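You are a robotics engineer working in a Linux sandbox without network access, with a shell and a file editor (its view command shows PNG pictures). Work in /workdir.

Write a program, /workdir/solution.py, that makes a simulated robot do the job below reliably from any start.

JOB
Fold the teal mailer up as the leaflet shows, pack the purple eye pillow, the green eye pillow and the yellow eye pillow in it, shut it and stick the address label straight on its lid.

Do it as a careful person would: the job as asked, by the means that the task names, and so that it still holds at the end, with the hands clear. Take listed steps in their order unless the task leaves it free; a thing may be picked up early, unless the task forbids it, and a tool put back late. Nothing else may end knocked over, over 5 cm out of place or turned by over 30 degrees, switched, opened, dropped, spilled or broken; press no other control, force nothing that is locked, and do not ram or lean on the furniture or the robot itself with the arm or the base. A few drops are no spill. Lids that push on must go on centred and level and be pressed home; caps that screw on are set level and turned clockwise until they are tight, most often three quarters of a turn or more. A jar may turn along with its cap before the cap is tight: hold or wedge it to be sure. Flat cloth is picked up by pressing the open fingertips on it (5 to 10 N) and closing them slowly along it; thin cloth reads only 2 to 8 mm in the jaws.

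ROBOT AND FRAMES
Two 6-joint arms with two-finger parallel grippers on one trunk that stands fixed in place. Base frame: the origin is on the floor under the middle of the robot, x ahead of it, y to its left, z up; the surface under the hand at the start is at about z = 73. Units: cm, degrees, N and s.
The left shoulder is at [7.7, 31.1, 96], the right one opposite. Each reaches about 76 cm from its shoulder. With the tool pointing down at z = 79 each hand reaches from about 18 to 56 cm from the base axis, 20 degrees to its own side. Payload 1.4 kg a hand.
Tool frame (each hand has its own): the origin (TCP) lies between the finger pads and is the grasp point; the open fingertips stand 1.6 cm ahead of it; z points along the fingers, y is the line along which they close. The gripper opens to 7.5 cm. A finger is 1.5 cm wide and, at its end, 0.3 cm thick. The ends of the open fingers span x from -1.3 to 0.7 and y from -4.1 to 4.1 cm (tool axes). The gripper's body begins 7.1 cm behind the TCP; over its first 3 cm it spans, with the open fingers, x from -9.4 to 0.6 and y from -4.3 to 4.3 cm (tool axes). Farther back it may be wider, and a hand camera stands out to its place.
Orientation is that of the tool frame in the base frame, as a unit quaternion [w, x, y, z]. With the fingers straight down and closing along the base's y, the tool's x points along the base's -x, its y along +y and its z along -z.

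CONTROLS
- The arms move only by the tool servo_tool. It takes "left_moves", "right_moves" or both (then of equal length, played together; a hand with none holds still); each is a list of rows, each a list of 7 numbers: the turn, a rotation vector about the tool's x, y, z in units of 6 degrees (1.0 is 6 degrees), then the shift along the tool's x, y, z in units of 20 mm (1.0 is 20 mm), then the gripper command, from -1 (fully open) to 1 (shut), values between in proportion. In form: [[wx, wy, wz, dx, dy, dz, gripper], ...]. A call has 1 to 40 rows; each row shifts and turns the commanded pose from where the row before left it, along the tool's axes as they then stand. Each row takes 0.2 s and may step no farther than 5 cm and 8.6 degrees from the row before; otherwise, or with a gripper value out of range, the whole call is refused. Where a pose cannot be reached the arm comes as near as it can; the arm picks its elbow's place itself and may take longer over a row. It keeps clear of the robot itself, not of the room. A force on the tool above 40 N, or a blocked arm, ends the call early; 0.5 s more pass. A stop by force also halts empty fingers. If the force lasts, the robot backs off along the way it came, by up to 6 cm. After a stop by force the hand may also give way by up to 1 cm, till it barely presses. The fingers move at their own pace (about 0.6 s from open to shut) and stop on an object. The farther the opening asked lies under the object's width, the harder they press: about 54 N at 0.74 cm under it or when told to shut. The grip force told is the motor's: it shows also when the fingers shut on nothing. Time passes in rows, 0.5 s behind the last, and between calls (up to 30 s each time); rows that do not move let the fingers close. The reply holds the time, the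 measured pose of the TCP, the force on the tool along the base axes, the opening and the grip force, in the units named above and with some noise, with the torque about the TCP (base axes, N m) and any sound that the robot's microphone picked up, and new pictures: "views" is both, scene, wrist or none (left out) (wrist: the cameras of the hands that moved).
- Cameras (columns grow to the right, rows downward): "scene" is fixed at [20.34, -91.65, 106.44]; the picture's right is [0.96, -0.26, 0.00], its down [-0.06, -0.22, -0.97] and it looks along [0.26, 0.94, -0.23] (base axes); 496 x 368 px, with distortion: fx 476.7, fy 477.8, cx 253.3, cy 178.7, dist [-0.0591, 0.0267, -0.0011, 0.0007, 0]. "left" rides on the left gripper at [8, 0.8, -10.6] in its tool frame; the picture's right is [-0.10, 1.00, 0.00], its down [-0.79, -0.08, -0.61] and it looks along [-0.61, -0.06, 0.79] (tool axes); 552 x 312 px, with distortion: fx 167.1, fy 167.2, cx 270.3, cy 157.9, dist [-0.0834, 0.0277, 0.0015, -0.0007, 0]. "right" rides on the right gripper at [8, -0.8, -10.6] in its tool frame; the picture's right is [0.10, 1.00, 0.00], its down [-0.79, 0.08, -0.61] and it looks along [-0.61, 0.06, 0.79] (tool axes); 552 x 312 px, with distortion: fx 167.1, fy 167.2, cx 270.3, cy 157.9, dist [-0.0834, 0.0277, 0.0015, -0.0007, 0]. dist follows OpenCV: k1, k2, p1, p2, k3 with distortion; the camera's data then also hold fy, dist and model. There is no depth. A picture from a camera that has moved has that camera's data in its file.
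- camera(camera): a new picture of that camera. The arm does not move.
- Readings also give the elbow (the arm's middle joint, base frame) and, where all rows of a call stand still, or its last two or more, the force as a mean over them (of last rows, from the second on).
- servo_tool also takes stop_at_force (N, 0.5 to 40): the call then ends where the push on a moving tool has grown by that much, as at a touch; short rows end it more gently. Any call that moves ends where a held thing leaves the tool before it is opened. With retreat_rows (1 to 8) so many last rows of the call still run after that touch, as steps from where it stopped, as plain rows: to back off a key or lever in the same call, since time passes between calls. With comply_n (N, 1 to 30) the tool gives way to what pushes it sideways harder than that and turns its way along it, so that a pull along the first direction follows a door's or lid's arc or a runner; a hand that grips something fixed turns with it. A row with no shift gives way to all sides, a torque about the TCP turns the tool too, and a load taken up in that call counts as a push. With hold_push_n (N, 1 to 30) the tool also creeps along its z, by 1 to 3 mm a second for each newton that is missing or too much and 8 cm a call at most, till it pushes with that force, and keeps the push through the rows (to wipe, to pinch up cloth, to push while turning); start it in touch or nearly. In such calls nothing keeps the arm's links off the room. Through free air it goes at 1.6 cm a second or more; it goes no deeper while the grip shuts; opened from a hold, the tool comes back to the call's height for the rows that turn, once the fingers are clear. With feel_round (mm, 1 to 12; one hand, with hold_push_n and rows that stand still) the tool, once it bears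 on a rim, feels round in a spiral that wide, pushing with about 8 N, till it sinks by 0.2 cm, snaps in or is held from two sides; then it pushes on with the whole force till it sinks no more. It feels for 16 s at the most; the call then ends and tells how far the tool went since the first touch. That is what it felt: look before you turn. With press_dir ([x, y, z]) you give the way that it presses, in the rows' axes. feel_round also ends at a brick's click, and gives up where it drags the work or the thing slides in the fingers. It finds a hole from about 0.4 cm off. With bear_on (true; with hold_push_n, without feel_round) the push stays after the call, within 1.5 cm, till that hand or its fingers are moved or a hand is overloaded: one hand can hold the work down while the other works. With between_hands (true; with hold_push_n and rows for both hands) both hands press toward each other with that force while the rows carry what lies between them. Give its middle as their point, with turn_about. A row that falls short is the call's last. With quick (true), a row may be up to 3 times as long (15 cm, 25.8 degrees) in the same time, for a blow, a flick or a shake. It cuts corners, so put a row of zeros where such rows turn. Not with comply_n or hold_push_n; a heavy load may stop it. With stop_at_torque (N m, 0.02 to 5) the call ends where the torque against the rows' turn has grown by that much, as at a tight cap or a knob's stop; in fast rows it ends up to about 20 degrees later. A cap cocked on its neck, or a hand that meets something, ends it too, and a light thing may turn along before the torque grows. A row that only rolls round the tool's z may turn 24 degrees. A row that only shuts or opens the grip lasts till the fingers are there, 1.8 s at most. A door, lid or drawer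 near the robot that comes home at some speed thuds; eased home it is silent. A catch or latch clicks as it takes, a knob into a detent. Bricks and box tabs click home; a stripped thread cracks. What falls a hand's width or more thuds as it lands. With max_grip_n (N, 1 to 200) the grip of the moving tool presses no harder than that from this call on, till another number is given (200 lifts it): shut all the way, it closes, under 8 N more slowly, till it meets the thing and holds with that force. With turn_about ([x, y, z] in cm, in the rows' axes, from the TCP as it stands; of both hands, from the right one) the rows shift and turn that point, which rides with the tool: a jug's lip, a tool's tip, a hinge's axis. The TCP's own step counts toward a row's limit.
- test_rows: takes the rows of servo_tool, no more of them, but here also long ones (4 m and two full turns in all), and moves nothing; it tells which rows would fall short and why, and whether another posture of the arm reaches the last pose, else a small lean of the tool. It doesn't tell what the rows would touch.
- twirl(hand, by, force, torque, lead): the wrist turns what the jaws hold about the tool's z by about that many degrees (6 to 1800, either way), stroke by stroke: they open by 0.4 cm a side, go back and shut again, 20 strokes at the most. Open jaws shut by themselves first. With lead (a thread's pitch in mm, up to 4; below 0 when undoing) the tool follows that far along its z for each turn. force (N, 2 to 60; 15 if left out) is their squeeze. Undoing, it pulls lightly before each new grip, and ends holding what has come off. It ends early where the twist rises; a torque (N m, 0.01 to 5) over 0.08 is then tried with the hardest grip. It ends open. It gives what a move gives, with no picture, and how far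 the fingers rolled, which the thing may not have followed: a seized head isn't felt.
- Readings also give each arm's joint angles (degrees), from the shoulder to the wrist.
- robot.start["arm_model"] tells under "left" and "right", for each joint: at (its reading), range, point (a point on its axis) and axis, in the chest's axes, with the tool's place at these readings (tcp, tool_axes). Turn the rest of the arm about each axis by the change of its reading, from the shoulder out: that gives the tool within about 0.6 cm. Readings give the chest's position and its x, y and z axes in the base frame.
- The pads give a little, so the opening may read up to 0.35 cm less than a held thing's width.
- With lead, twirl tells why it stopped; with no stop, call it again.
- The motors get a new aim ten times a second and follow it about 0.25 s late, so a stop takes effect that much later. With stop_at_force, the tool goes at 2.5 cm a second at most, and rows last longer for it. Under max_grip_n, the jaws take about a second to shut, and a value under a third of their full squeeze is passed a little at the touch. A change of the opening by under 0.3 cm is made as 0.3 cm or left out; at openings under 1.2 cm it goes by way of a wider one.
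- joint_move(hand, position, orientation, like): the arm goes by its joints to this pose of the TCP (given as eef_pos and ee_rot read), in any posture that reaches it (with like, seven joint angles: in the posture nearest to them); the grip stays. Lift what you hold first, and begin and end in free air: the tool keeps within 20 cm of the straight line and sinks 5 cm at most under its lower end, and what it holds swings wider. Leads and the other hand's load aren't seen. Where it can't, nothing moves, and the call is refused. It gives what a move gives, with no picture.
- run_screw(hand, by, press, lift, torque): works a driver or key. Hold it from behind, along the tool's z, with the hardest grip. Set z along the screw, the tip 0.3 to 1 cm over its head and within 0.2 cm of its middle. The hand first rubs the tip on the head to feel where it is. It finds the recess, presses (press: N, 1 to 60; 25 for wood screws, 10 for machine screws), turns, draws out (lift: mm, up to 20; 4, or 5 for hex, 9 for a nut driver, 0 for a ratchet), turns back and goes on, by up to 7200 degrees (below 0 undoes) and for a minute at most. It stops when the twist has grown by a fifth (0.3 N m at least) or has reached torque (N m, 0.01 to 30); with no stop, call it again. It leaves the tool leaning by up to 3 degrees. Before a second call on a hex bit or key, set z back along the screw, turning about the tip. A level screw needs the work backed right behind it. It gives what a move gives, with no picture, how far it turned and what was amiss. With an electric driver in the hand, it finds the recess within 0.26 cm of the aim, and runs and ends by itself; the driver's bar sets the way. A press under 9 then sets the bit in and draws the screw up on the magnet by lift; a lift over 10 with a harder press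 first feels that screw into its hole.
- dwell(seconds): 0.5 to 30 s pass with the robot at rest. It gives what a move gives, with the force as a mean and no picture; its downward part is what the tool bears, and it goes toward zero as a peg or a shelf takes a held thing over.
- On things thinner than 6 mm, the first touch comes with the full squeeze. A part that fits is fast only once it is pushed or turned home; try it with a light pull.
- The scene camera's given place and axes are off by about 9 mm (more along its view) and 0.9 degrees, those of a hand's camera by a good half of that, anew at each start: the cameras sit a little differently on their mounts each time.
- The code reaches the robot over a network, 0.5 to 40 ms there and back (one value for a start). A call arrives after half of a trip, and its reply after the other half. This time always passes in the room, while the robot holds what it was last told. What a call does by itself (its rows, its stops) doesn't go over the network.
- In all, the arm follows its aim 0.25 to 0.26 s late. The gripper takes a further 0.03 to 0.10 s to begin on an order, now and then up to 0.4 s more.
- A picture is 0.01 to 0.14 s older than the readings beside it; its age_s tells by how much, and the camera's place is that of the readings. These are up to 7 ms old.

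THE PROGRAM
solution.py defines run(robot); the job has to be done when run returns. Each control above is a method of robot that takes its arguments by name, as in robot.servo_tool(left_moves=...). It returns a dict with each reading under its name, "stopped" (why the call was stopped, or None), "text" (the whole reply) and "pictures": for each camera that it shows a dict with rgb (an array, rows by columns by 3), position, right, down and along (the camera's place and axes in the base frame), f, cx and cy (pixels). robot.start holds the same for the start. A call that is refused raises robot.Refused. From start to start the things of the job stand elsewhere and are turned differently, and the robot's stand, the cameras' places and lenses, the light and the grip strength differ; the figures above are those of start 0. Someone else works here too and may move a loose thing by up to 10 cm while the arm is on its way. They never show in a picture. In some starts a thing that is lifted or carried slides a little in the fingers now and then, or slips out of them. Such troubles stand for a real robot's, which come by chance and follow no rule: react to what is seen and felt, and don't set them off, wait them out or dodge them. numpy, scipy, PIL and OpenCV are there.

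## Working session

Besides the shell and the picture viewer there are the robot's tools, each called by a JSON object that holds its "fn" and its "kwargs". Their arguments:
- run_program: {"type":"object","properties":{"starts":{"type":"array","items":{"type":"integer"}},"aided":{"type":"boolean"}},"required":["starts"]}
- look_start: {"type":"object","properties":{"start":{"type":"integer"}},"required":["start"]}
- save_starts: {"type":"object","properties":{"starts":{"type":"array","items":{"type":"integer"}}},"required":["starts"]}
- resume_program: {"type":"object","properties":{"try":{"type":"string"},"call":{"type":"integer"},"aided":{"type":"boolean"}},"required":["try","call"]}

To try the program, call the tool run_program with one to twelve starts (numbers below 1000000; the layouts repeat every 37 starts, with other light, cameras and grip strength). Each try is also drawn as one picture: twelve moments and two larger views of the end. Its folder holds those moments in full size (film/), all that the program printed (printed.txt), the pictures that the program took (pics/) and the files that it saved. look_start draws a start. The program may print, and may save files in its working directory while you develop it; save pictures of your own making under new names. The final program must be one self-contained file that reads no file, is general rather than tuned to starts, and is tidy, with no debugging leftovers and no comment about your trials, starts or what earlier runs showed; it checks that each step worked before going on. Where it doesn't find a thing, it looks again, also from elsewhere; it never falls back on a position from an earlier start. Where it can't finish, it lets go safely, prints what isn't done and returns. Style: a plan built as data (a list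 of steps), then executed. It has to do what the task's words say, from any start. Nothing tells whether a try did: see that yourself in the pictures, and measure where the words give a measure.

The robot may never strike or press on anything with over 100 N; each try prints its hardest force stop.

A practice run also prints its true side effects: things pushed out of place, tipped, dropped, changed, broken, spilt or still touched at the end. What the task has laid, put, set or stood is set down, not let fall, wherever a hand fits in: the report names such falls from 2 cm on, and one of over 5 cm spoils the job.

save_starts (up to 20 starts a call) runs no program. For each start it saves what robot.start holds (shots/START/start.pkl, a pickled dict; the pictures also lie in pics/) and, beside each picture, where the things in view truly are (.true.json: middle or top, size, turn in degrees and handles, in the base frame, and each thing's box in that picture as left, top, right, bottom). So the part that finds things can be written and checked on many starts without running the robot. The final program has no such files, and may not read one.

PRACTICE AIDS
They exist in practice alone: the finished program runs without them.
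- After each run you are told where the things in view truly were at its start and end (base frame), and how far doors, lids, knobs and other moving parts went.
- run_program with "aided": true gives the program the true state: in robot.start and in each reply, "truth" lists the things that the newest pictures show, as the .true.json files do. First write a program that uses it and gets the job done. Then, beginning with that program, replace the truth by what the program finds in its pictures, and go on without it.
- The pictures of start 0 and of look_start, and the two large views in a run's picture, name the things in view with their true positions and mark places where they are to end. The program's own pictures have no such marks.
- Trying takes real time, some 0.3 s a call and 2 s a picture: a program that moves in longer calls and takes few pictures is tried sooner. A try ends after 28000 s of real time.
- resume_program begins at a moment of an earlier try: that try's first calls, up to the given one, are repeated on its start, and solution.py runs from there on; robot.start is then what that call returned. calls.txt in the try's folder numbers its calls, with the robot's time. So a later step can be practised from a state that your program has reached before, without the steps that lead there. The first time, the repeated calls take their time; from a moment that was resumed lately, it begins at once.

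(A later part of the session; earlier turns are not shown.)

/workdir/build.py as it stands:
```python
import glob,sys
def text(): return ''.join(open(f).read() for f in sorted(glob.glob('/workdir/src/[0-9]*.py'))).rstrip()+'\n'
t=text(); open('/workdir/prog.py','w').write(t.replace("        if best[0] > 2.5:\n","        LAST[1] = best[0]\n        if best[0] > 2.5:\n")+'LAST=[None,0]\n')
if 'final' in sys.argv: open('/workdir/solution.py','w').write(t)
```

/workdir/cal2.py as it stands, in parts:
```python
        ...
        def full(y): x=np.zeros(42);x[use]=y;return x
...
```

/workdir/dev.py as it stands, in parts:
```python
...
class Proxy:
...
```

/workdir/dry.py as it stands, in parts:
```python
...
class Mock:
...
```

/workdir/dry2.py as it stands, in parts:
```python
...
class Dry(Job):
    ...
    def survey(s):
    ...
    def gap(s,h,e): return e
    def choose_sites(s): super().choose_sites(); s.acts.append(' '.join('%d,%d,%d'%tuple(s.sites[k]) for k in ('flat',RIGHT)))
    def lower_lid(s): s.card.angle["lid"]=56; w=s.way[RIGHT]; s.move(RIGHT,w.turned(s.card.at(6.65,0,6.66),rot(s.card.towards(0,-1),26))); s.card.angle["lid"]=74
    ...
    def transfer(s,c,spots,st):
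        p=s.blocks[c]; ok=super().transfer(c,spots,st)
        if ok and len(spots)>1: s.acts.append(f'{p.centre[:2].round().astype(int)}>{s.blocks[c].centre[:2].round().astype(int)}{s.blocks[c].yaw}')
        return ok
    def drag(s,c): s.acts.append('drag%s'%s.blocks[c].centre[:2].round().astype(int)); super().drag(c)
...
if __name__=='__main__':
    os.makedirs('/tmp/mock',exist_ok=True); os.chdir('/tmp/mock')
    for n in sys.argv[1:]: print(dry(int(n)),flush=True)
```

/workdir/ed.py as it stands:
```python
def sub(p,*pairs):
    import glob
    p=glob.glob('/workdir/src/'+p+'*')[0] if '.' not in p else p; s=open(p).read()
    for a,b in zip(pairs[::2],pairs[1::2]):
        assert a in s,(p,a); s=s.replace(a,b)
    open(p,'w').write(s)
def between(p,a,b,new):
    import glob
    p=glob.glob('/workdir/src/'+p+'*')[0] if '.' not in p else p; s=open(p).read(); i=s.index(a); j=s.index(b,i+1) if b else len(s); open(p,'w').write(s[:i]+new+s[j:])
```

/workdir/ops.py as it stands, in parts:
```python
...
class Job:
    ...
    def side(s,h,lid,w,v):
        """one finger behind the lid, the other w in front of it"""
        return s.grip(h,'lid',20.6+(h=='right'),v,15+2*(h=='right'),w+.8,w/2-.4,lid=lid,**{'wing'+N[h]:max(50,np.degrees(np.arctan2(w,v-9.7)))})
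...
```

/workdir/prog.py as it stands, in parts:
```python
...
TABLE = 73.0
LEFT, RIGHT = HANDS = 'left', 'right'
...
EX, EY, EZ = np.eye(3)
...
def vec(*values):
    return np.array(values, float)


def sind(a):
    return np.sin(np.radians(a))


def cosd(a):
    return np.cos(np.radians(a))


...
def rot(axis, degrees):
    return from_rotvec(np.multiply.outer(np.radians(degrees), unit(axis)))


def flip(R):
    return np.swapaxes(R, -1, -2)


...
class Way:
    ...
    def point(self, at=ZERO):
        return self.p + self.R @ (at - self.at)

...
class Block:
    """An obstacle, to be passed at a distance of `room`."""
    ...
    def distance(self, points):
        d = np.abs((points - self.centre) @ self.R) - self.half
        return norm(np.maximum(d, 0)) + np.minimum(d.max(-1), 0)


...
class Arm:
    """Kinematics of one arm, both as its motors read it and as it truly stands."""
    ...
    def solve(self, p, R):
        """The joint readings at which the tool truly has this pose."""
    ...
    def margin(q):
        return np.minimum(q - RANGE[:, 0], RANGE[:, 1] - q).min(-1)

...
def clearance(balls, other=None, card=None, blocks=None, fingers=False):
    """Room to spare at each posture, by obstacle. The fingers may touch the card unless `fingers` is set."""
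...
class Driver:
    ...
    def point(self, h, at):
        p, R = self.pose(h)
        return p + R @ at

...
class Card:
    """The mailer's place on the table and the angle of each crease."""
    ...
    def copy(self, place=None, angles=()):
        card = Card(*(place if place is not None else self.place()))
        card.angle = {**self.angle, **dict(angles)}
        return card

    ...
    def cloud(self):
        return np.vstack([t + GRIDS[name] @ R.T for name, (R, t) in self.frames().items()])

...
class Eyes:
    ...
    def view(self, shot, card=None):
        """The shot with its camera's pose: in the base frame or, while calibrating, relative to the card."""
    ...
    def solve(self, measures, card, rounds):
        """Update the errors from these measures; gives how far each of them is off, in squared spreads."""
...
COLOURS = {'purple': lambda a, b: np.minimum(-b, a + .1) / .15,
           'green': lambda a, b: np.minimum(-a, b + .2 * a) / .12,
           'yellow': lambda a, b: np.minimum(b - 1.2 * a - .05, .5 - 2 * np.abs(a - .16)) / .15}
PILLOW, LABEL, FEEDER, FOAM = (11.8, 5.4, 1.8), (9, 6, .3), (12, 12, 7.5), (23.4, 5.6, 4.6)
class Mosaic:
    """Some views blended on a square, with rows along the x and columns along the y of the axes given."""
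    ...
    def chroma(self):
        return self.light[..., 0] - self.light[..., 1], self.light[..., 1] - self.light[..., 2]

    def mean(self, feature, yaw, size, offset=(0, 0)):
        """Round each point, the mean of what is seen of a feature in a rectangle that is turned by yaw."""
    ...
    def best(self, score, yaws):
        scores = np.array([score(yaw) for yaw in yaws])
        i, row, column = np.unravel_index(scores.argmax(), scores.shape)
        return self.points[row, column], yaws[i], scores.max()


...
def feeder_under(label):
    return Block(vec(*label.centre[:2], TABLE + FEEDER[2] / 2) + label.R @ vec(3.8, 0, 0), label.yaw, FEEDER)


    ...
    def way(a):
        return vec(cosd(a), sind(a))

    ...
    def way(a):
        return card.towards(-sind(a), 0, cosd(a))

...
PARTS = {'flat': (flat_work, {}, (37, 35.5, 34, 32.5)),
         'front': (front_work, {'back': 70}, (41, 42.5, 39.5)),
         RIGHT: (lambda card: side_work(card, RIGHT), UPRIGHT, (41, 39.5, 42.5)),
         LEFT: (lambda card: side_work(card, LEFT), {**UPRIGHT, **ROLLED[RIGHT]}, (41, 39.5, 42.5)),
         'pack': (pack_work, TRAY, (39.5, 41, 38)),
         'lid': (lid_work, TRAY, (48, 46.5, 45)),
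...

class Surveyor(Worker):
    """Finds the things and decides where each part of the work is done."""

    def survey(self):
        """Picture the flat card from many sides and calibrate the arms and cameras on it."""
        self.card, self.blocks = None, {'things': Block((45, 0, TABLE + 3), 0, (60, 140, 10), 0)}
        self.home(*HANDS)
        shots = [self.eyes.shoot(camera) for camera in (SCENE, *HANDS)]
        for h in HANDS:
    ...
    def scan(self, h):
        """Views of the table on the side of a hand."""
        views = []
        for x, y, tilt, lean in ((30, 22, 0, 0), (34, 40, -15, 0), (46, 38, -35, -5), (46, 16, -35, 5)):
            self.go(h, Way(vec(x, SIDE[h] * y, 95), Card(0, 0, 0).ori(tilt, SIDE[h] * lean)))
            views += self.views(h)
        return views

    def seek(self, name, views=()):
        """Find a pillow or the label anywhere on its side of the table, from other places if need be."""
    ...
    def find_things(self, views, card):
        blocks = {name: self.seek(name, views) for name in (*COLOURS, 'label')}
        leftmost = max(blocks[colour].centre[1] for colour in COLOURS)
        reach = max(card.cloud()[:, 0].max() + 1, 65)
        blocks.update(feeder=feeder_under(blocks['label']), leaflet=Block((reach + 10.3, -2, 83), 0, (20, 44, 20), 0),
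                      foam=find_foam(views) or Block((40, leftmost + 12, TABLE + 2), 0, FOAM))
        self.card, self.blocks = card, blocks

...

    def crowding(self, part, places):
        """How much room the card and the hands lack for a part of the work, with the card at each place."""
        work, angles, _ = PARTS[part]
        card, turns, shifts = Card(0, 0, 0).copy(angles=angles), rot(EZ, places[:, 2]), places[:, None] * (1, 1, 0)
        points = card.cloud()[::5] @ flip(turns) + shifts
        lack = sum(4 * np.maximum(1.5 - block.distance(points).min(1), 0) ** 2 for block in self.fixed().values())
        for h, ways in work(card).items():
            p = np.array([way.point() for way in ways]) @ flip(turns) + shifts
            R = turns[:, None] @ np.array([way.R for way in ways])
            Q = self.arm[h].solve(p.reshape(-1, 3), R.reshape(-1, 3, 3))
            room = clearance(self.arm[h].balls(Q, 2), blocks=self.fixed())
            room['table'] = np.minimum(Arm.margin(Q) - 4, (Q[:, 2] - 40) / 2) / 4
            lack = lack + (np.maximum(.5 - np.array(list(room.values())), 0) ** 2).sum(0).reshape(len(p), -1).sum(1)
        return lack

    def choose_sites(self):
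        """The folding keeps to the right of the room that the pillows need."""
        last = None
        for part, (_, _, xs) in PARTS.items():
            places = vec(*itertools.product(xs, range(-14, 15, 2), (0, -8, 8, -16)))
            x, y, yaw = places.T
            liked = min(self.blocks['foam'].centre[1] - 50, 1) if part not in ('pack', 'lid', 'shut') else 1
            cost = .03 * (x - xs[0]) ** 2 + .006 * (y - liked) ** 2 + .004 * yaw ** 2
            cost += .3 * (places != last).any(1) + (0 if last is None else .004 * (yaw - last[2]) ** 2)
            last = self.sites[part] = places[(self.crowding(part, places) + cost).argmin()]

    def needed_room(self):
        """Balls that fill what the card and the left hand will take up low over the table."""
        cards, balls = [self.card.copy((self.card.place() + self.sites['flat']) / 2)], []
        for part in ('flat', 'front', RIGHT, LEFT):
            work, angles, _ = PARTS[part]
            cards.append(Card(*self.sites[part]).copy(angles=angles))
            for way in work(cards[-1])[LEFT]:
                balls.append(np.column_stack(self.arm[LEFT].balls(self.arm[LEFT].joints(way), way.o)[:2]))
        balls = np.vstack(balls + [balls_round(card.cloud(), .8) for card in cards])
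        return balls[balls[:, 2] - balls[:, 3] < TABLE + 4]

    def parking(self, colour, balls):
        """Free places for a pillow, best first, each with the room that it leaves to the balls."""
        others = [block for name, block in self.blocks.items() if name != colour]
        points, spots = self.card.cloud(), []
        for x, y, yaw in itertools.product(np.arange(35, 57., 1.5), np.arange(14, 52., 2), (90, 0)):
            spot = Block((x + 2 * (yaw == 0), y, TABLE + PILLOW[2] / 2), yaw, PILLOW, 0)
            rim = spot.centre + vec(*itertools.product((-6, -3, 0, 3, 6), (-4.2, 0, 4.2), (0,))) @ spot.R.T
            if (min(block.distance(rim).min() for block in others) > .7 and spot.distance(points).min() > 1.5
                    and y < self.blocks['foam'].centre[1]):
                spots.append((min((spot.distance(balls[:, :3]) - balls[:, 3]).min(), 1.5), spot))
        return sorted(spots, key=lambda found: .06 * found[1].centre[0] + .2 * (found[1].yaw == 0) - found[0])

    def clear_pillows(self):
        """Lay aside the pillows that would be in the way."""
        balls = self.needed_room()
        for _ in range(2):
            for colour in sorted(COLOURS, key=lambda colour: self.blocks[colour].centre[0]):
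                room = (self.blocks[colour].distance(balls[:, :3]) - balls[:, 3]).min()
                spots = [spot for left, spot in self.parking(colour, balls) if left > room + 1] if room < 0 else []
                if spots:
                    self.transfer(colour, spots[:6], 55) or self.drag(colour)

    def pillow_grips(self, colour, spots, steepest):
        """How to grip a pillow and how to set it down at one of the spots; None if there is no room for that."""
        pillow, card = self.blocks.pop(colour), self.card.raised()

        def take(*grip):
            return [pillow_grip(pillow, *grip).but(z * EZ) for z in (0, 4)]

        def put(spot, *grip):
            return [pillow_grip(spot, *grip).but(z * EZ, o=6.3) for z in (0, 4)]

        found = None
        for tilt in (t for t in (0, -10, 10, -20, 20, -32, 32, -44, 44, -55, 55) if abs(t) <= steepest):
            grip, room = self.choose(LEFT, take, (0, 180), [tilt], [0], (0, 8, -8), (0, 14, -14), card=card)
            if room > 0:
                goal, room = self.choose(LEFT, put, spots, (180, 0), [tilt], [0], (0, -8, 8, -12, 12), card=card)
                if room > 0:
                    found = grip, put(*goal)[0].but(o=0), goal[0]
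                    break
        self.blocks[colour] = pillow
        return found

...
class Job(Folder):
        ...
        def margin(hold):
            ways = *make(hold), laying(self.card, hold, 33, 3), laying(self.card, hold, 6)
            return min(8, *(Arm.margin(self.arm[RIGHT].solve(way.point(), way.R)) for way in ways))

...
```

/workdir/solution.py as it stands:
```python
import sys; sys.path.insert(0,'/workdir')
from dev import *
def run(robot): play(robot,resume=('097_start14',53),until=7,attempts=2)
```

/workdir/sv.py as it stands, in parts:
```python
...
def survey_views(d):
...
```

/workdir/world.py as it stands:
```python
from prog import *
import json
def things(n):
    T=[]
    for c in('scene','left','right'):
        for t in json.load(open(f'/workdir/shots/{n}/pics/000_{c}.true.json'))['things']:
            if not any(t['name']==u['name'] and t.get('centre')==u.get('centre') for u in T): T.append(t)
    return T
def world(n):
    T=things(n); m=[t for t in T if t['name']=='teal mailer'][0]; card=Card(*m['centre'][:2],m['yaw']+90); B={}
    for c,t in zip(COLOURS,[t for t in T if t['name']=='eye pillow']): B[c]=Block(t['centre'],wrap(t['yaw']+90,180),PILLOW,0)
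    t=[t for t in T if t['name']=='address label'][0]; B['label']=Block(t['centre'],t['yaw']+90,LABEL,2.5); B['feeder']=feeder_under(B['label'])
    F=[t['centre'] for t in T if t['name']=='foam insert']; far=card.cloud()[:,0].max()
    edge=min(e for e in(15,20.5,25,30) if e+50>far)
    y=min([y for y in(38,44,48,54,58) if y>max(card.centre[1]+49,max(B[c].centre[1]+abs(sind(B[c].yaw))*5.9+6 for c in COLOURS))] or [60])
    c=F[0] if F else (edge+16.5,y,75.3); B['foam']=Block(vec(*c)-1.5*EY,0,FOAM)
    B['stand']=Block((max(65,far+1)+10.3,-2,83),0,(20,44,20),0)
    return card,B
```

```bash
cd /workdir; python3 - <<'E'
from world import *
for n in range(37):
    T=things(n); F=[t for t in T if t['name']=='foam insert']; L=[t for t in T if t['name']=='address label'][0]
    print(n,L['centre'][:2],round(L['yaw']+90),F and (F[0]['centre'][:2],F[0]['yaw']+90,(vec(*L['centre'])-F[0]['centre']).round(1)[:2].tolist()))
E
```

```text
0 [47.6, -43.8] -32 ([36.7, 43.5], 1.0, [10.9, -87.3])
1 [50.6, -32.2] 25 ([41.7, 58.5], 1.0, [8.9, -90.7])
2 [54.6, -34.3] 7 []
3 [48.4, -39.2] -3 ([36.7, 43.5], 1.0, [11.7, -82.7])
4 [52.5, -35.7] 32 []
5 [53.7, -32.0] 11 []
6 [59.2, -32.6] -20 ([46.7, 48.5], 1.0, [12.5, -81.1])
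7 [55.4, -29.8] 21 ([36.7, 53.5], 1.0, [18.7, -83.3])
8 [51.8, -22.1] 6 []
9 [51.0, -43.6] 29 ([41.7, 48.5], 1.0, [9.3, -92.1])
10 [56.3, -25.7] -18 ([41.7, 53.5], 1.0, [14.6, -79.2])
11 [45.9, -37.3] 35 []
12 [57.9, -41.7] -5 []
13 [45.3, -45.7] 37 []
14 [51.5, -42.4] 9 ([41.7, 48.5], 1.0, [9.8, -90.9])
15 [58.3, -25.2] 3 []
16 [50.6, -38.9] -25 []
17 [42.8, -38.1] -31 []
18 [48.9, -34.4] 1 []
19 [60.7, -35.5] 25 []
20 [45.9, -24.7] -35 []
21 [56.8, -26.8] -30 ([41.7, 53.5], 1.0, [15.1, -80.3])
22 [51.3, -35.5] -8 []
23 [61.7, -40.8] -19 ([46.7, 38.5], 1.0, [15.0, -79.3])
24 [59.6, -34.3] 30 ([41.7, 48.5], 1.0, [17.9, -82.8])
25 [50.9, -35.4] -23 ([36.7, 43.5], 1.0, [14.2, -78.9])
26 [47.3, -52.5] -8 ([41.7, 38.5], 1.0, [5.6, -91.0])
27 [58.6, -29.9] 22 []
28 [59.9, -40.5] 20 []
29 [51.4, -34.8] -13 ([36.7, 43.5], 1.0, [14.7, -78.3])
30 [46.6, -32.0] -25 ([36.7, 53.5], 1.0, [9.9, -85.5])
31 [52.2, -37.8] 19 []
32 [48.2, -31.4] 17 ([36.7, 58.5], 1.0, [11.5, -89.9])
33 [56.3, -27.4] 20 []
34 [53.1, -39.8] 29 []
35 [61.0, -36.5] 37 []
36 [47.9, -40.0] 9 ([36.7, 48.5], 1.0, [11.2, -88.5])
```

```bash
cd /workdir; cat ed.py | head -30; cat > ft.py <<'E'
from sv import *
from world import things
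def find_foam(views):
    """The dark block that bounds the free part of the table on the left, found by the foot of its right side."""
    mosaic = Mosaic([view for view in views if view.p[1] < 35], (42, 48, TABLE), 24, .4)
    warm = sum(mosaic.chroma())
    warm = np.clip(1 + (warm - np.median(warm[mosaic.seen])) / .2, 0, 1)
    bright = mosaic.light.mean(-1)
    dark = (1-warm) * np.clip(.5+2*(np.median(bright[mosaic.seen]) - bright), 0, 1)
    def score(yaw):
        (inside, seen), (before, _), (beside, _) = (mosaic.mean(dark, yaw, size, offset) for size, offset in (
            ((23, 1.6), (0, -1.8)), ((2, 1.6), (-13, -1.8)), ((23, 1.6), (0, -3.8))))
        return (inside - beside - .1*before) * seen
    place, yaw, s = mosaic.best(score, [0])
    return place, s, dark, mosaic
T=[]
for d in sorted(glob.glob('runs/097_start*'))+['runs/091_start5','runs/091_start12','runs/091_start30','runs/090_start27']:
    d=d[5:]; n=int(d.split('start')[1])
    try: V,D=survey_views(d)
    except Exception as e: print(d,e); continue
    p,s,dark,m=find_foam(V); F=[t['centre'] for t in things(n) if t['name']=='foam insert']
    print(d,p[:2],round(s,2),F,'old',D['blocks']['foam'].centre[:2],sum(v.p[1]<35 for v in V),len(V))
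    T.append(np.hstack([np.uint8(np.clip(np.exp(m.light)-10,0,255))[::-1,::-1,::-1],np.uint8(np.dstack([dark*255]*3))[::-1,::-1]]))
T+=[T[0]*0]*(-len(T)%4); cv2.imwrite('v/a.png',cv2.resize(np.vstack([np.hstack(T[i:i+4]) for i in range(0,len(T),4)]),None,fx=1.3,fy=1.3))
E
python3 ft.py
```

```text
def sub(p,*pairs):
    import glob
    p=glob.glob('/workdir/src/'+p+'*')[0] if '.' not in p else p; s=open(p).read()
    for a,b in zip(pairs[::2],pairs[1::2]):
        assert a in s,(p,a); s=s.replace(a,b)
    open(p,'w').write(s)
def between(p,a,b,new):
    import glob
    p=glob.glob('/workdir/src/'+p+'*')[0] if '.' not in p else p; s=open(p).read(); i=s.index(a); j=s.index(b,i+1) if b else len(s); open(p,'w').write(s[:i]+new+s[j:])
097_start10 [42.  53.6] 0.86 [[41.7, 53.5, 75.3]] old [50.4 47.2] 19 20
097_start11 [34.4 52.8] 0.91 [] old [34.4 52.4] 20 20
097_start13 [34.8 43.2] 0.74 [] old [37.2 42.8] 20 20
097_start14 [40.  48.8] 0.74 [[41.7, 48.5, 75.3]] old [42.4 42.8] 19 20
097_start16 [29.6 43.2] 0.85 [] old [31.6 42. ] 20 20
097_start17 [29.6 43.2] 0.82 [] old [31.6 42. ] 20 20
097_start3 [36.8 42.4] 0.84 [[36.7, 43.5, 75.3]] old [37.2 42.4] 20 20
097_start4 [40.8 52.8] 0.82 [] old [41.2 52. ] 20 20
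097_start7 [36.  52.8] 0.89 [[36.7, 53.5, 75.3]] old [36. 52.] 20 20
097_start9 [41.2 47.6] 0.77 [[41.7, 48.5, 75.3]] old [41.2 47.2] 20 20
091_start5 [42.8 53.6] 0.54 [] old [35.2 52.4] 19 20
091_start12 [39.6 38.4] 0.82 [] old [40.4 37.6] 20 20
091_start30 [35.6 52.8] 0.87 [[36.7, 53.5, 75.3]] old [36. 52.] 20 20
090_start27 list index out of range
```

View /workdir/v/a.png

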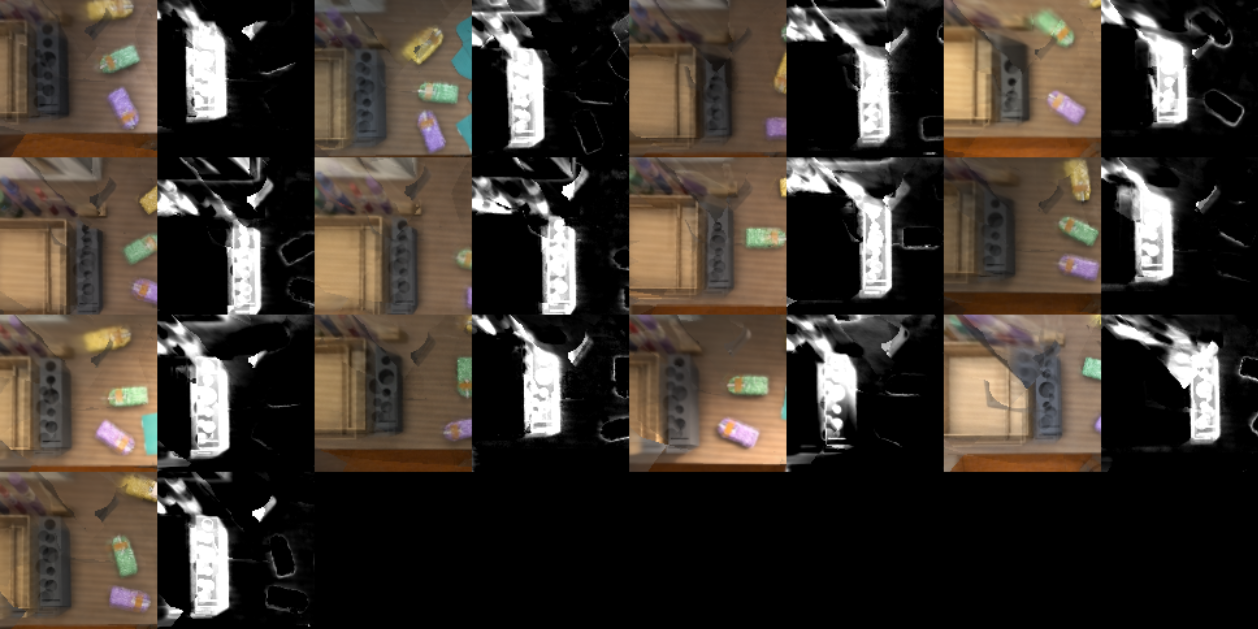

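```bash
cd /workdir; PYTHONPATH=. python3 - <<'E'
from ed import *
between('6_','def find_foam','','''def find_foam(views):
    """The dark block that bounds the free part of the table on the left, by the foot of its right side."""
    mosaic = Mosaic([view for view in views if view.p[1] < 35], (42, 48, TABLE), 24, .4)
    bright, warm = (layer - np.median(layer[mosaic.seen]) for layer in (mosaic.light.mean(-1), sum(mosaic.chroma())))
    dark = np.clip(-5 * warm, 0, 1) * np.clip(.5 - 2 * bright, 0, 1)

    def score(yaw):
        (inside, seen), (beside, _), (before, _) = (mosaic.mean(dark, yaw, (length, 1.6), offset) for length, offset in
                                                    ((23, (0, -1.4)), (23, (0, -3.4)), (2, (-13, -1.4))))
        return (inside - beside - .1 * before) * seen

    place, yaw, score = mosaic.best(score, [0])
    return Block(place + FOAM[2] / 2 * EZ, yaw, FOAM) if score > .25 else None


def surroundings(card, label, foam):
    """What must not be touched: the leaflet beyond the card, and the goods beyond the foam and to the left of it."""
    x, y, _ = foam.centre
    return {'label': label, 'feeder': feeder_under(label), 'foam': foam,
            'leaflet': Block((max(card.cloud()[:, 0].max() + 1, 65) + 10.3, -2, TABLE + 10), 0, (20, 44, 20), 0),
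            'goods': Block((x + 35, y + 10.7, TABLE + 5), 0, (40, 30, 10), .3),
            'gift tray': Block((x, y + 20, TABLE + 4), 0, (32, 30, 8), .5)}


''')
between('8a','    def find_things','    def fixed','''    def find_things(self, views, card):
        pillows = {colour: self.seek(colour, views) for colour in COLOURS}
        foam = find_foam(views) or find_foam(self.scan(LEFT))
        foam = foam or Block((40, max(pillow.centre[1] for pillow in pillows.values()) + 12, TABLE + 2), 0, FOAM)
        self.card, self.blocks = card, {**pillows, **surroundings(card, self.seek('label', views), foam)}

''')
between('world.py','    F=[t[','','''    F=[t['centre'] for t in T if t['name']=='foam insert']; P=np.array([B[c].centre for c in COLOURS]); L=B['label'].centre
    known={11:(36.7,53.5),13:(36.7,43.5),16:(31.7,43.5),17:(31.7,43.5),4:(41.7,53.5),5:(36.7,53.5),12:(41.7,38.5)}
    x=min((31.7,36.7,41.7,46.7),key=lambda x:abs(x-(2*(card.centre[0]+2.5)+2*(P[:,0].mean()-6.3)+L[0]-12.4)/5))
    low=max(B[c].centre[1]+abs(sind(B[c].yaw))*5.9+abs(cosd(B[c].yaw))*2.7+3.5 for c in COLOURS)
    y=min([y for y in(38.5,43.5,48.5,53.5,58.5,63.5) if y>low],key=lambda y:abs(y-(card.centre[1]+53+L[1]+85)/2))
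    c=F[0] if F else (*known.get(n,(x,y)),75.3)
    B.update(surroundings(card,B['label'],Block(vec(*c)-.3*EY,0,FOAM)))
    return card,B
''')
E
python3 build.py; cat > ft2.py <<'E'
from sv import *
for d in sorted(glob.glob('runs/097_start*'))+['runs/091_start5']:
    V,D=survey_views(d[5:]); print(d,find_foam(V).centre)
E
python3 ft2.py; cat dryall.sh; cat > lay.py <<'E'
"""top-down drawings of parking in the dry run"""
from dry2 import *
def draw(s,im,col,card=None):
    px=lambda p:(int((70-p[1])*3),int((80-p[0])*3))
    for n,b in s.blocks.items():
        c={'purple':(200,50,150),'green':(50,180,50),'yellow':(0,200,220)}.get(n,(120,120,120))
        P=[np.array([px(b.centre+b.R@(b.half*k)) for k in((1,1,0),(1,-1,0),(-1,-1,0),(-1,1,0))])]
        cv2.fillPoly(im,P,c) if col and n in COLOURS else cv2.polylines(im,P,True,c,1)
    for p in (card or s.card).cloud()[::3]: x,y=px(p); im[np.clip(y,0,im.shape[0]-1),np.clip(x,0,im.shape[1]-1)]=(160,140,0) if col else (220,220,180)
T=[]
os.chdir('/tmp/mock')
for n in map(int,sys.argv[1:]):
    s=Dry(Proxy(Mock(n))); s.acts=[]; im=np.full((200,400,3),255,np.uint8); s.survey(); s.choose_sites(); draw(s,im,0)
    balls=s.needed_room()
    for b in balls: cv2.circle(im,(int((70-b[1])*3),int((80-b[0])*3)),1,(200,200,255),-1) if b[3]!=.8 else 0
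    try: s.clear_pillows()
    except Trouble as e: print(n,e)
    draw(s,im,1,Card(*s.sites['flat'])); cv2.putText(im,str(n),(2,14),0,.5,(0,0,255),2); T.append(im); print(n,' '.join(s.acts),[round((s.blocks[c].distance(balls[:,:3])-balls[:,3]).min(),1) for c in COLOURS])
T+=[T[0]*0]*(-len(T)%4); cv2.imwrite('/workdir/v/a.png',np.vstack([np.hstack(T[i:i+4]) for i in range(0,len(T),4)]))
E
time python3 lay.py 0 8 10 12 13 14 16 17 19 20 22 23 25 26 28 3
```

```text
runs/097_start10 [42.  53.2 75.3]
runs/097_start11 [34.4 52.4 75.3]
runs/097_start13 [34.8 42.8 75.3]
runs/097_start14 [40.  48.4 75.3]
runs/097_start16 [29.6 42.8 75.3]
runs/097_start17 [29.6 42.8 75.3]
runs/097_start3 [36.8 42.  75.3]
runs/097_start4 [40.8 52.4 75.3]
runs/097_start7 [36.  52.4 75.3]
runs/097_start9 [41.2 47.2 75.3]
runs/091_start5 [42.8 53.2 75.3]
export OMP_NUM_THREADS=1; cd /workdir
(python3 dry2.py $(seq 0 2 36) > /tmp/d0.txt &  python3 dry2.py $(seq 1 2 35) > /tmp/d1.txt; wait); cat /tmp/d0.txt /tmp/d1.txt | sed 's/take_label r label -[0-9.]*//; s/[0-9]*s [0-9]*c [0-9]*p [0-9]*cpu//' | grep -v '| *$' | cut -c1-300
0 35,-4,0 39,0,0 [33 30]>[35 32]90 [45 27]>[44 30]0 [62 17]>[56 32]90 [np.float64(0.9), np.float64(1.8), np.float64(1.2)]
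8 32,0,8 39,12,0 [38 41]>[35 46]90 [52 29]>[44 46]90 [np.float64(3.0), np.float64(5.4), np.float64(3.0)]
10 37,0,0 41,10,0 [32 34]>[35 42]90 [47 35]>[44 40]0 [np.float64(1.0), np.float64(2.2), np.float64(1.5)]
12 34,-6,8 41,-8,0 [32 20]>[35 28]90 [50 23]>[44 30]0 [np.float64(0.8), np.float64(1.8), np.float64(3.7)]
13 35,-4,0 39,0,0 [28 24]>[37 34]0 [44 24]>[50 32]0 [np.float64(2.1), np.float64(-0.9), np.float64(4.2)]
14 37,-2,0 41,-2,0 [np.float64(0.9), np.float64(4.3), np.float64(0.3)]
16 32,-8,8 39,-2,0 [39 28]>[44 32]90 [54 24]>[53 32]90 [np.float64(0.6), np.float64(1.7), np.float64(1.7)]
17 32,-6,8 39,4,-8 [23 20]>[37 34]0 [34 23]>[50 34]0 [46 11]>[56 20]90 [np.float64(1.7), np.float64(2.5), np.float64(-0.4)]
19 37,-2,0 41,-2,0 [37 23]>[35 36]90 [52 21]>[56 36]90 [np.float64(0.9), np.float64(3.5), np.float64(3.2)]
20 32,6,8 39,12,-8 [35 36]>[37 42]0 [44 21]>[50 44]0 [np.float64(0.1), np.float64(1.7), np.float64(2.8)]
22 32,-8,8 39,-2,0 [49 16]>[58 30]0 [np.float64(0.6), np.float64(1.3), np.float64(2.8)]
23 35,-4,0 39,-8,0 [63 25]>[50 30]0 [np.float64(0.9), np.float64(2.6), np.float64(-1.0)]
25 34,-6,8 39,0,0 [27 22]>[37 34]0 [38 18]>[50 34]0 [np.float64(2.1), np.float64(4.7), np.float64(-0.7)]
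26 34,-6,8 39,-8,0 [33 18]>[35 28]90 [46 15]>[44 30]0 [np.float64(0.8), np.float64(2.0), np.float64(-1.0)]
28 35,-4,0 41,-6,0 [33 27]>[35 32]90 [56 15]>[56 32]90 [np.float64(0.9), np.float64(2.4), np.float64(1.2)]
3 35,-4,0 41,-4,-8 [26 18]>[50 32]0 [np.float64(2.1), np.float64(0.3), np.float64(-1.0)]
real	0m37.019s
user	0m36.540s
sys	0m0.604s
```

View /workdir/v/a.png

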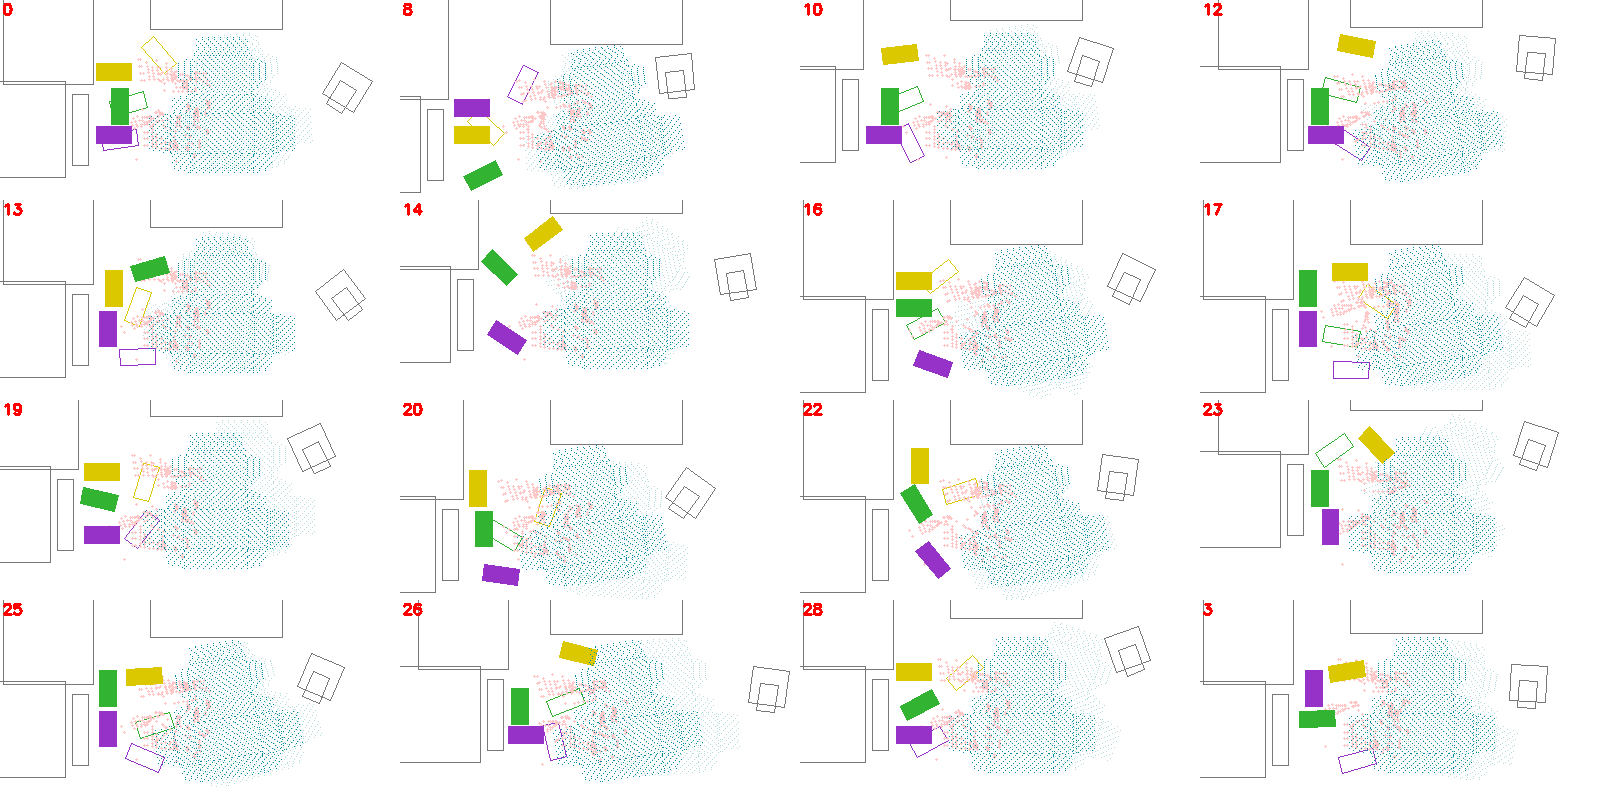

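```bash
cd /workdir; PYTHONPATH=. python3 - <<'E'
from ed import *
between('8a','    def parking','    def pillow_grips','''    def parking(self, colour, balls):
        """Free places for a pillow in three rows beside the foam, best first, each with the room left to the balls."""
        others = [block for name, block in self.blocks.items() if name != colour]
        points, spots = self.card.cloud(), []
        for x, y in itertools.product((35, 43.5, 52), self.blocks['foam'].centre[1] - np.arange(9.8, 24, 1.)):
            spot = Block((x, y, TABLE + PILLOW[2] / 2), 90, PILLOW, 0)
            rim = spot.centre + vec(*itertools.product((-6, -3, 0, 3, 6), (-4.2, 0, 4.2), (0,))) @ spot.R.T
            if min(block.distance(rim).min() for block in others) > .9 and spot.distance(points).min() > 1.5:
                spots.append((min(room_to(spot, balls), 1.5), spot))
        return sorted(spots, key=lambda found: .02 * abs(found[1].centre[0] - 43) - found[0])

    def clear_pillows(self):
        """Lay aside the pillows that would be in the way, and first those that take up the places for them."""
        balls, loose = self.needed_room(), list(COLOURS)
        for _ in range(5):
            rooms = {colour: room_to(self.blocks[colour], balls) for colour in loose}
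            spots = {colour: found for colour in loose if (found := self.parking(colour, balls))}
            if not spots or min(rooms.values()) > .3:
                return
            colour = max(spots, key=lambda colour: spots[colour][0][0] + 1.2 * (rooms[colour] <= .3))
            best = spots[colour][0][0]
            if best < rooms[colour] <= .3 or self.transfer(colour, [s for r, s in spots[colour] if r > best - 1], 55):
                loose.remove(colour)
            else:
                self.drag(colour)

''')
sub('8a','''class Surveyor''','''def room_to(block, balls):
    return (block.distance(balls[:, :3]) - balls[:, 3]).min()


class Surveyor''')
sub('dry2.py',"if ok and len(spots)>1:","if ok and st>20:")
E
python3 build.py; python3 lay.py 0 8 10 12 13 14 16 17 19 20 22 23 25 26 28 3 | sed 's/np.float64//g'
```

```text
0 35,-4,0 39,0,0 [45 27]>[44 33]90 [33 30]>[52 31]90 [62 17]>[35 33]90 [(1.1), (2.4), (0.9)]
8 32,0,8 39,12,0 [52 29]>[52 46]90 [38 41]>[44 46]90 [(5.1), (5.4), (3.4)]
10 37,0,0 41,10,0 [32 34]>[35 43]90 [47 35]>[44 43]90 [(2.3), (2.4), (1.5)]
12 34,-6,8 41,-8,0 [32 20]>[35 28]90 [50 23]>[44 28]90 [(0.8), (0.2), (3.7)]
13 35,-4,0 39,0,0 [44 24]>[44 33]90 [57 20]>[52 31]90 [28 24]>[35 33]90 [(0.9), (1.1), (2.4)]
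14 37,-2,0 41,-2,0 [34 34]>[44 38]90 [69 22]>[35 38]90 [(2.8), (4.3), (0.9)]
16 32,-8,8 39,-2,0 [54 24]>[52 31]90 [39 28]>[44 31]90 [(0.6), (1.0), (1.1)]
17 32,-6,8 39,4,-8 [23 20]>[52 31]90 [34 23]>[44 31]90 [46 11]>[35 33]90 [(-0.4), (-0.9), (-0.9)]
19 37,-2,0 41,-2,0 [37 23]>[35 38]90 [47 37]>[44 38]90 [52 21]>[52 36]90 [(0.9), (2.8), (4.3)]
20 32,6,8 39,12,-8 [35 36]>[35 43]90 [44 21]>[52 41]90 [(0.1), (-0.1), (-0.6)]
22 32,-8,8 39,-2,0 [45 31]>[44 31]90 [49 16]>[52 31]90 [(0.6), (1.0), (1.1)]
23 35,-4,0 39,-8,0 [38 26]>[44 28]90 [63 25]>[35 28]90 [65 11]>[52 28]90 [(1.4), (0.8), (-0.8)]
25 34,-6,8 39,0,0 [27 22]>[44 33]90 [38 18]>[35 33]90 [54 22]>[52 31]90 [(2.4), (0.9), (-0.4)]
26 34,-6,8 39,-8,0 [33 18]>[35 28]90 [46 15]>[44 28]90 [62 10]>[52 26]90 [(0.8), (0.2), (-0.7)]
28 35,-4,0 41,-6,0 [33 27]>[35 32]90 [45 30]>[44 33]90 [56 15]>[52 31]90 [(0.9), (2.6), (1.1)]
3 35,-4,0 41,-4,-8 [56 21]>[52 31]90 [40 31]>[44 33]90 [26 18]>[35 30]90 [(0.9), (0.9), (1.1)]
```

View /workdir/v/a.png

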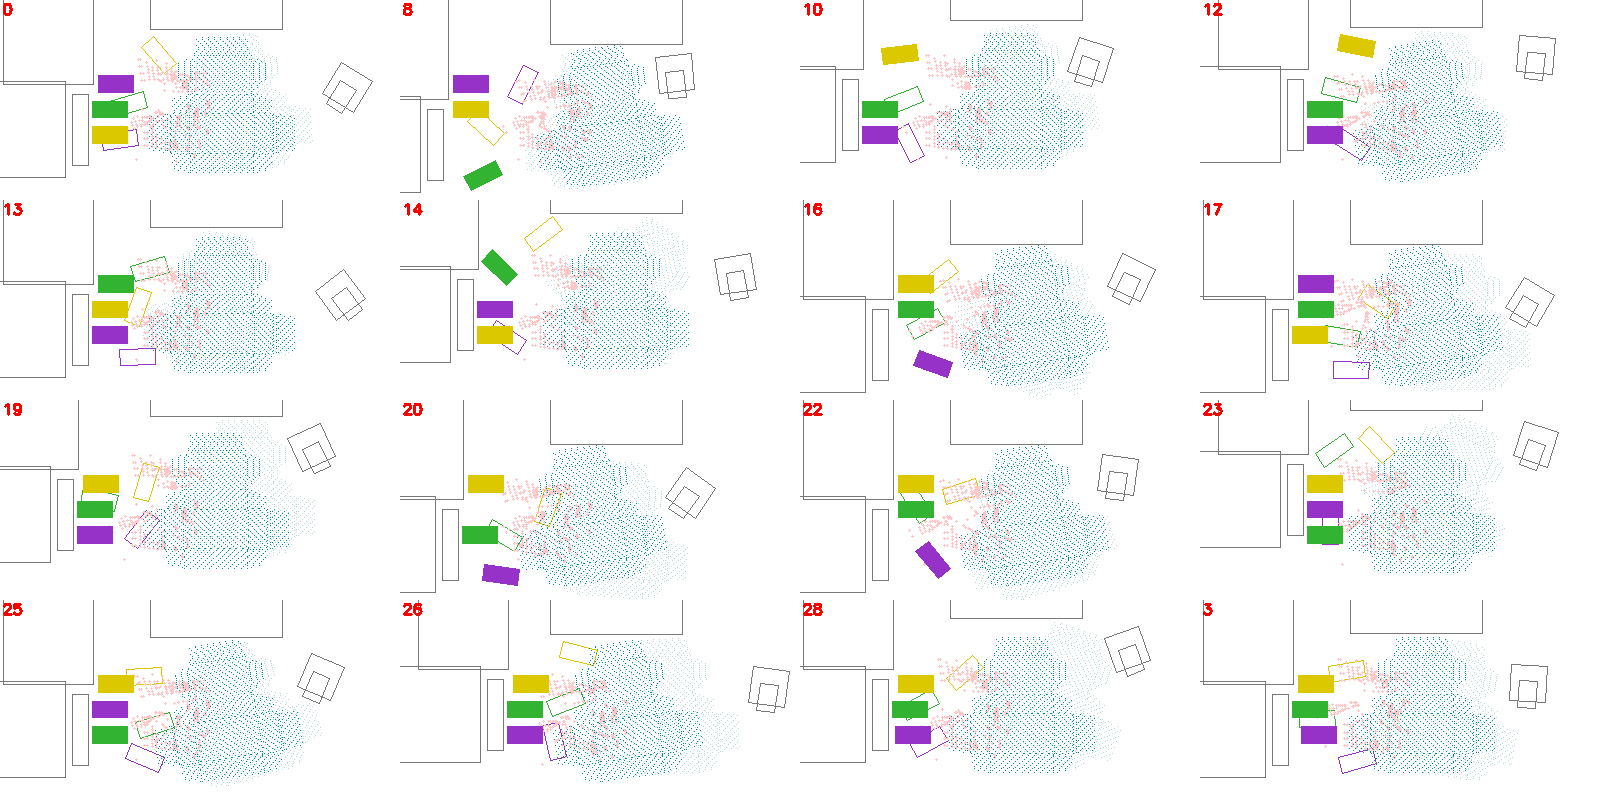

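```bash
cd /workdir; PYTHONPATH=. python3 - <<'E'
from ed import *
between('8a','    def fixed','    def needed_room','''    def crowding(self, part, places):
        """How much room the card and the hands lack for a part of the work, with the card at each place."""
        work, angles, _ = PARTS[part]
        blocks = {name: block for name, block in self.blocks.items() if name not in COLOURS}
        if part not in ('pack', 'lid', 'shut'):
            blocks['parked'] = Block((43.5, blocks['foam'].centre[1] - 7, TABLE - 4), 0, (22.4, 19, 11.6), -.3)
        card, turns, shifts = Card(0, 0, 0).copy(angles=angles), rot(EZ, places[:, 2]), places[:, None] * (1, 1, 0)
        points = card.cloud()[::5] @ flip(turns) + shifts
        lack = sum((np.maximum(1.5 + min(4 * block.room, 0) - block.distance(points), 0) ** 2).sum(1)
                   for block in blocks.values())
        for h, ways in work(card).items():
            p = np.array([way.point() for way in ways]) @ flip(turns) + shifts
            R = turns[:, None] @ np.array([way.R for way in ways])
            Q = self.arm[h].solve(p.reshape(-1, 3), R.reshape(-1, 3, 3))
            room = clearance(self.arm[h].balls(Q, 2), blocks=blocks)
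            room['table'] = np.minimum(Arm.margin(Q) - 4, (Q[:, 2] - 40) / 2) / 4
            lack = lack + (np.maximum(.5 - np.array(list(room.values())), 0) ** 2).sum(0).reshape(len(p), -1).sum(1)
        return lack

    def choose_sites(self):
        """The folding keeps to the right of the room that the pillows need."""
        last = None
        for part, (_, _, xs) in PARTS.items():
            places = vec(*itertools.product(xs, range(-14, 15, 2), (0, -8, 8, -16)))
            x, y, yaw = places.T
            liked = min(self.blocks['foam'].centre[1] - 50, 1) if part not in ('pack', 'lid', 'shut') else 1
            cost = .03 * (x - xs[0]) ** 2 + .006 * (y - liked) ** 2 + .004 * yaw ** 2
            cost += .3 * (places != last).any(1) + (0 if last is None else .004 * (yaw - last[2]) ** 2)
            last = self.sites[part] = places[(self.crowding(part, places) + cost).argmin()]

''')
sub('dry2.py',"for k in ('flat',RIGHT)","for k in ('flat','front',RIGHT,LEFT)")
E
python3 build.py; sed -i 's/| sed .s\/take_label r label[^|]*|/| sed "s\/take_label r label -[0-9.]*\/\/; s\/[0-9]*s [0-9]*c [0-9]*p [0-9]*cpu\/\/; s\/(\\[[^)]*))\/\/g" |/; s/cut -c1-300/cut -c1-420/' dryall.sh; cat dryall.sh; sh dryall.sh
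```

```text
export OMP_NUM_THREADS=1; cd /workdir
(python3 dry2.py $(seq 0 2 36) > /tmp/d0.txt &  python3 dry2.py $(seq 1 2 35) > /tmp/d1.txt; wait); cat /tmp/d0.txt /tmp/d1.txt | sed "s/take_label r label -[0-9.]*//; s/[0-9]*s [0-9]*c [0-9]*p [0-9]*cpu//; s/(\[[^)]*))//g" | grep -v '| *$' | cut -c1-420
2  35,-2,0 41,-2,0 41,0,0 41,0,0 [41 22]>[44 38]90 [56 19]>[52 36]90   | fold_wing r r label 0; off_wing r r label 0; 
8  32,0,8 41,2,0 39,12,0 41,0,0 [52 29]>[52 46]90 [38 41]>[44 46]90 drag[22 42]   | fold_wing r r label -0.5; off_wing r r label -0.5; 
18  37,0,0 41,0,0 39,8,0 41,0,0 [32 33]>[35 43]90 [44 34]>[44 43]90 [63 30]>[52 41]90   | fold_wing r r label 0; 
26  34,-6,8 41,-12,0 39,-8,0 41,-12,0 [33 18]>[35 28]90 [46 15]>[44 28]90 [62 10]>[52 26]90   | raise_back l yellow 0; 
1  37,0,0 41,0,0 39,6,0 39,6,0 [28 29]>[35 48]90 [66 41]>[44 48]90   | fold_wing r r label -0.7; off_wing r r label -0.5; 
5  35,0,0 41,0,0 41,2,0 41,2,0 [44 36]>[44 43]90 [60 21]>[52 41]90   | fold_wing r r label -0.3; off_wing r r label -0.5; 
7  32,0,8 41,0,0 39,4,0 39,4,0 [41 33]>[44 43]90   | fold_wing r r label -0.7; off_wing r r label -0.5; 
13  35,-4,0 41,-6,0 39,0,0 41,-6,0 [44 24]>[44 33]90 [57 20]>[52 31]90 [28 24]>[35 33]90   | clear_pillows l card-yellow -0.1; take_label r turn -4.3; 
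21  37,0,0 41,0,0 41,8,0 41,0,0 [33 37]>[35 43]90 [48 39]>[44 43]90 drag[65 21] [58 26]>[52 41]90   | clear_pillows l card-yellow -0.2; 
23  35,-4,0 41,-12,0 39,-8,0 41,-12,0 [38 26]>[44 28]90 [63 25]>[35 28]90 [65 11]>[52 28]90   | raise_back l yellow -0.1; 
27  32,0,8 41,0,0 41,4,0 41,4,0   | fold_wing r r label -0.2; 
```

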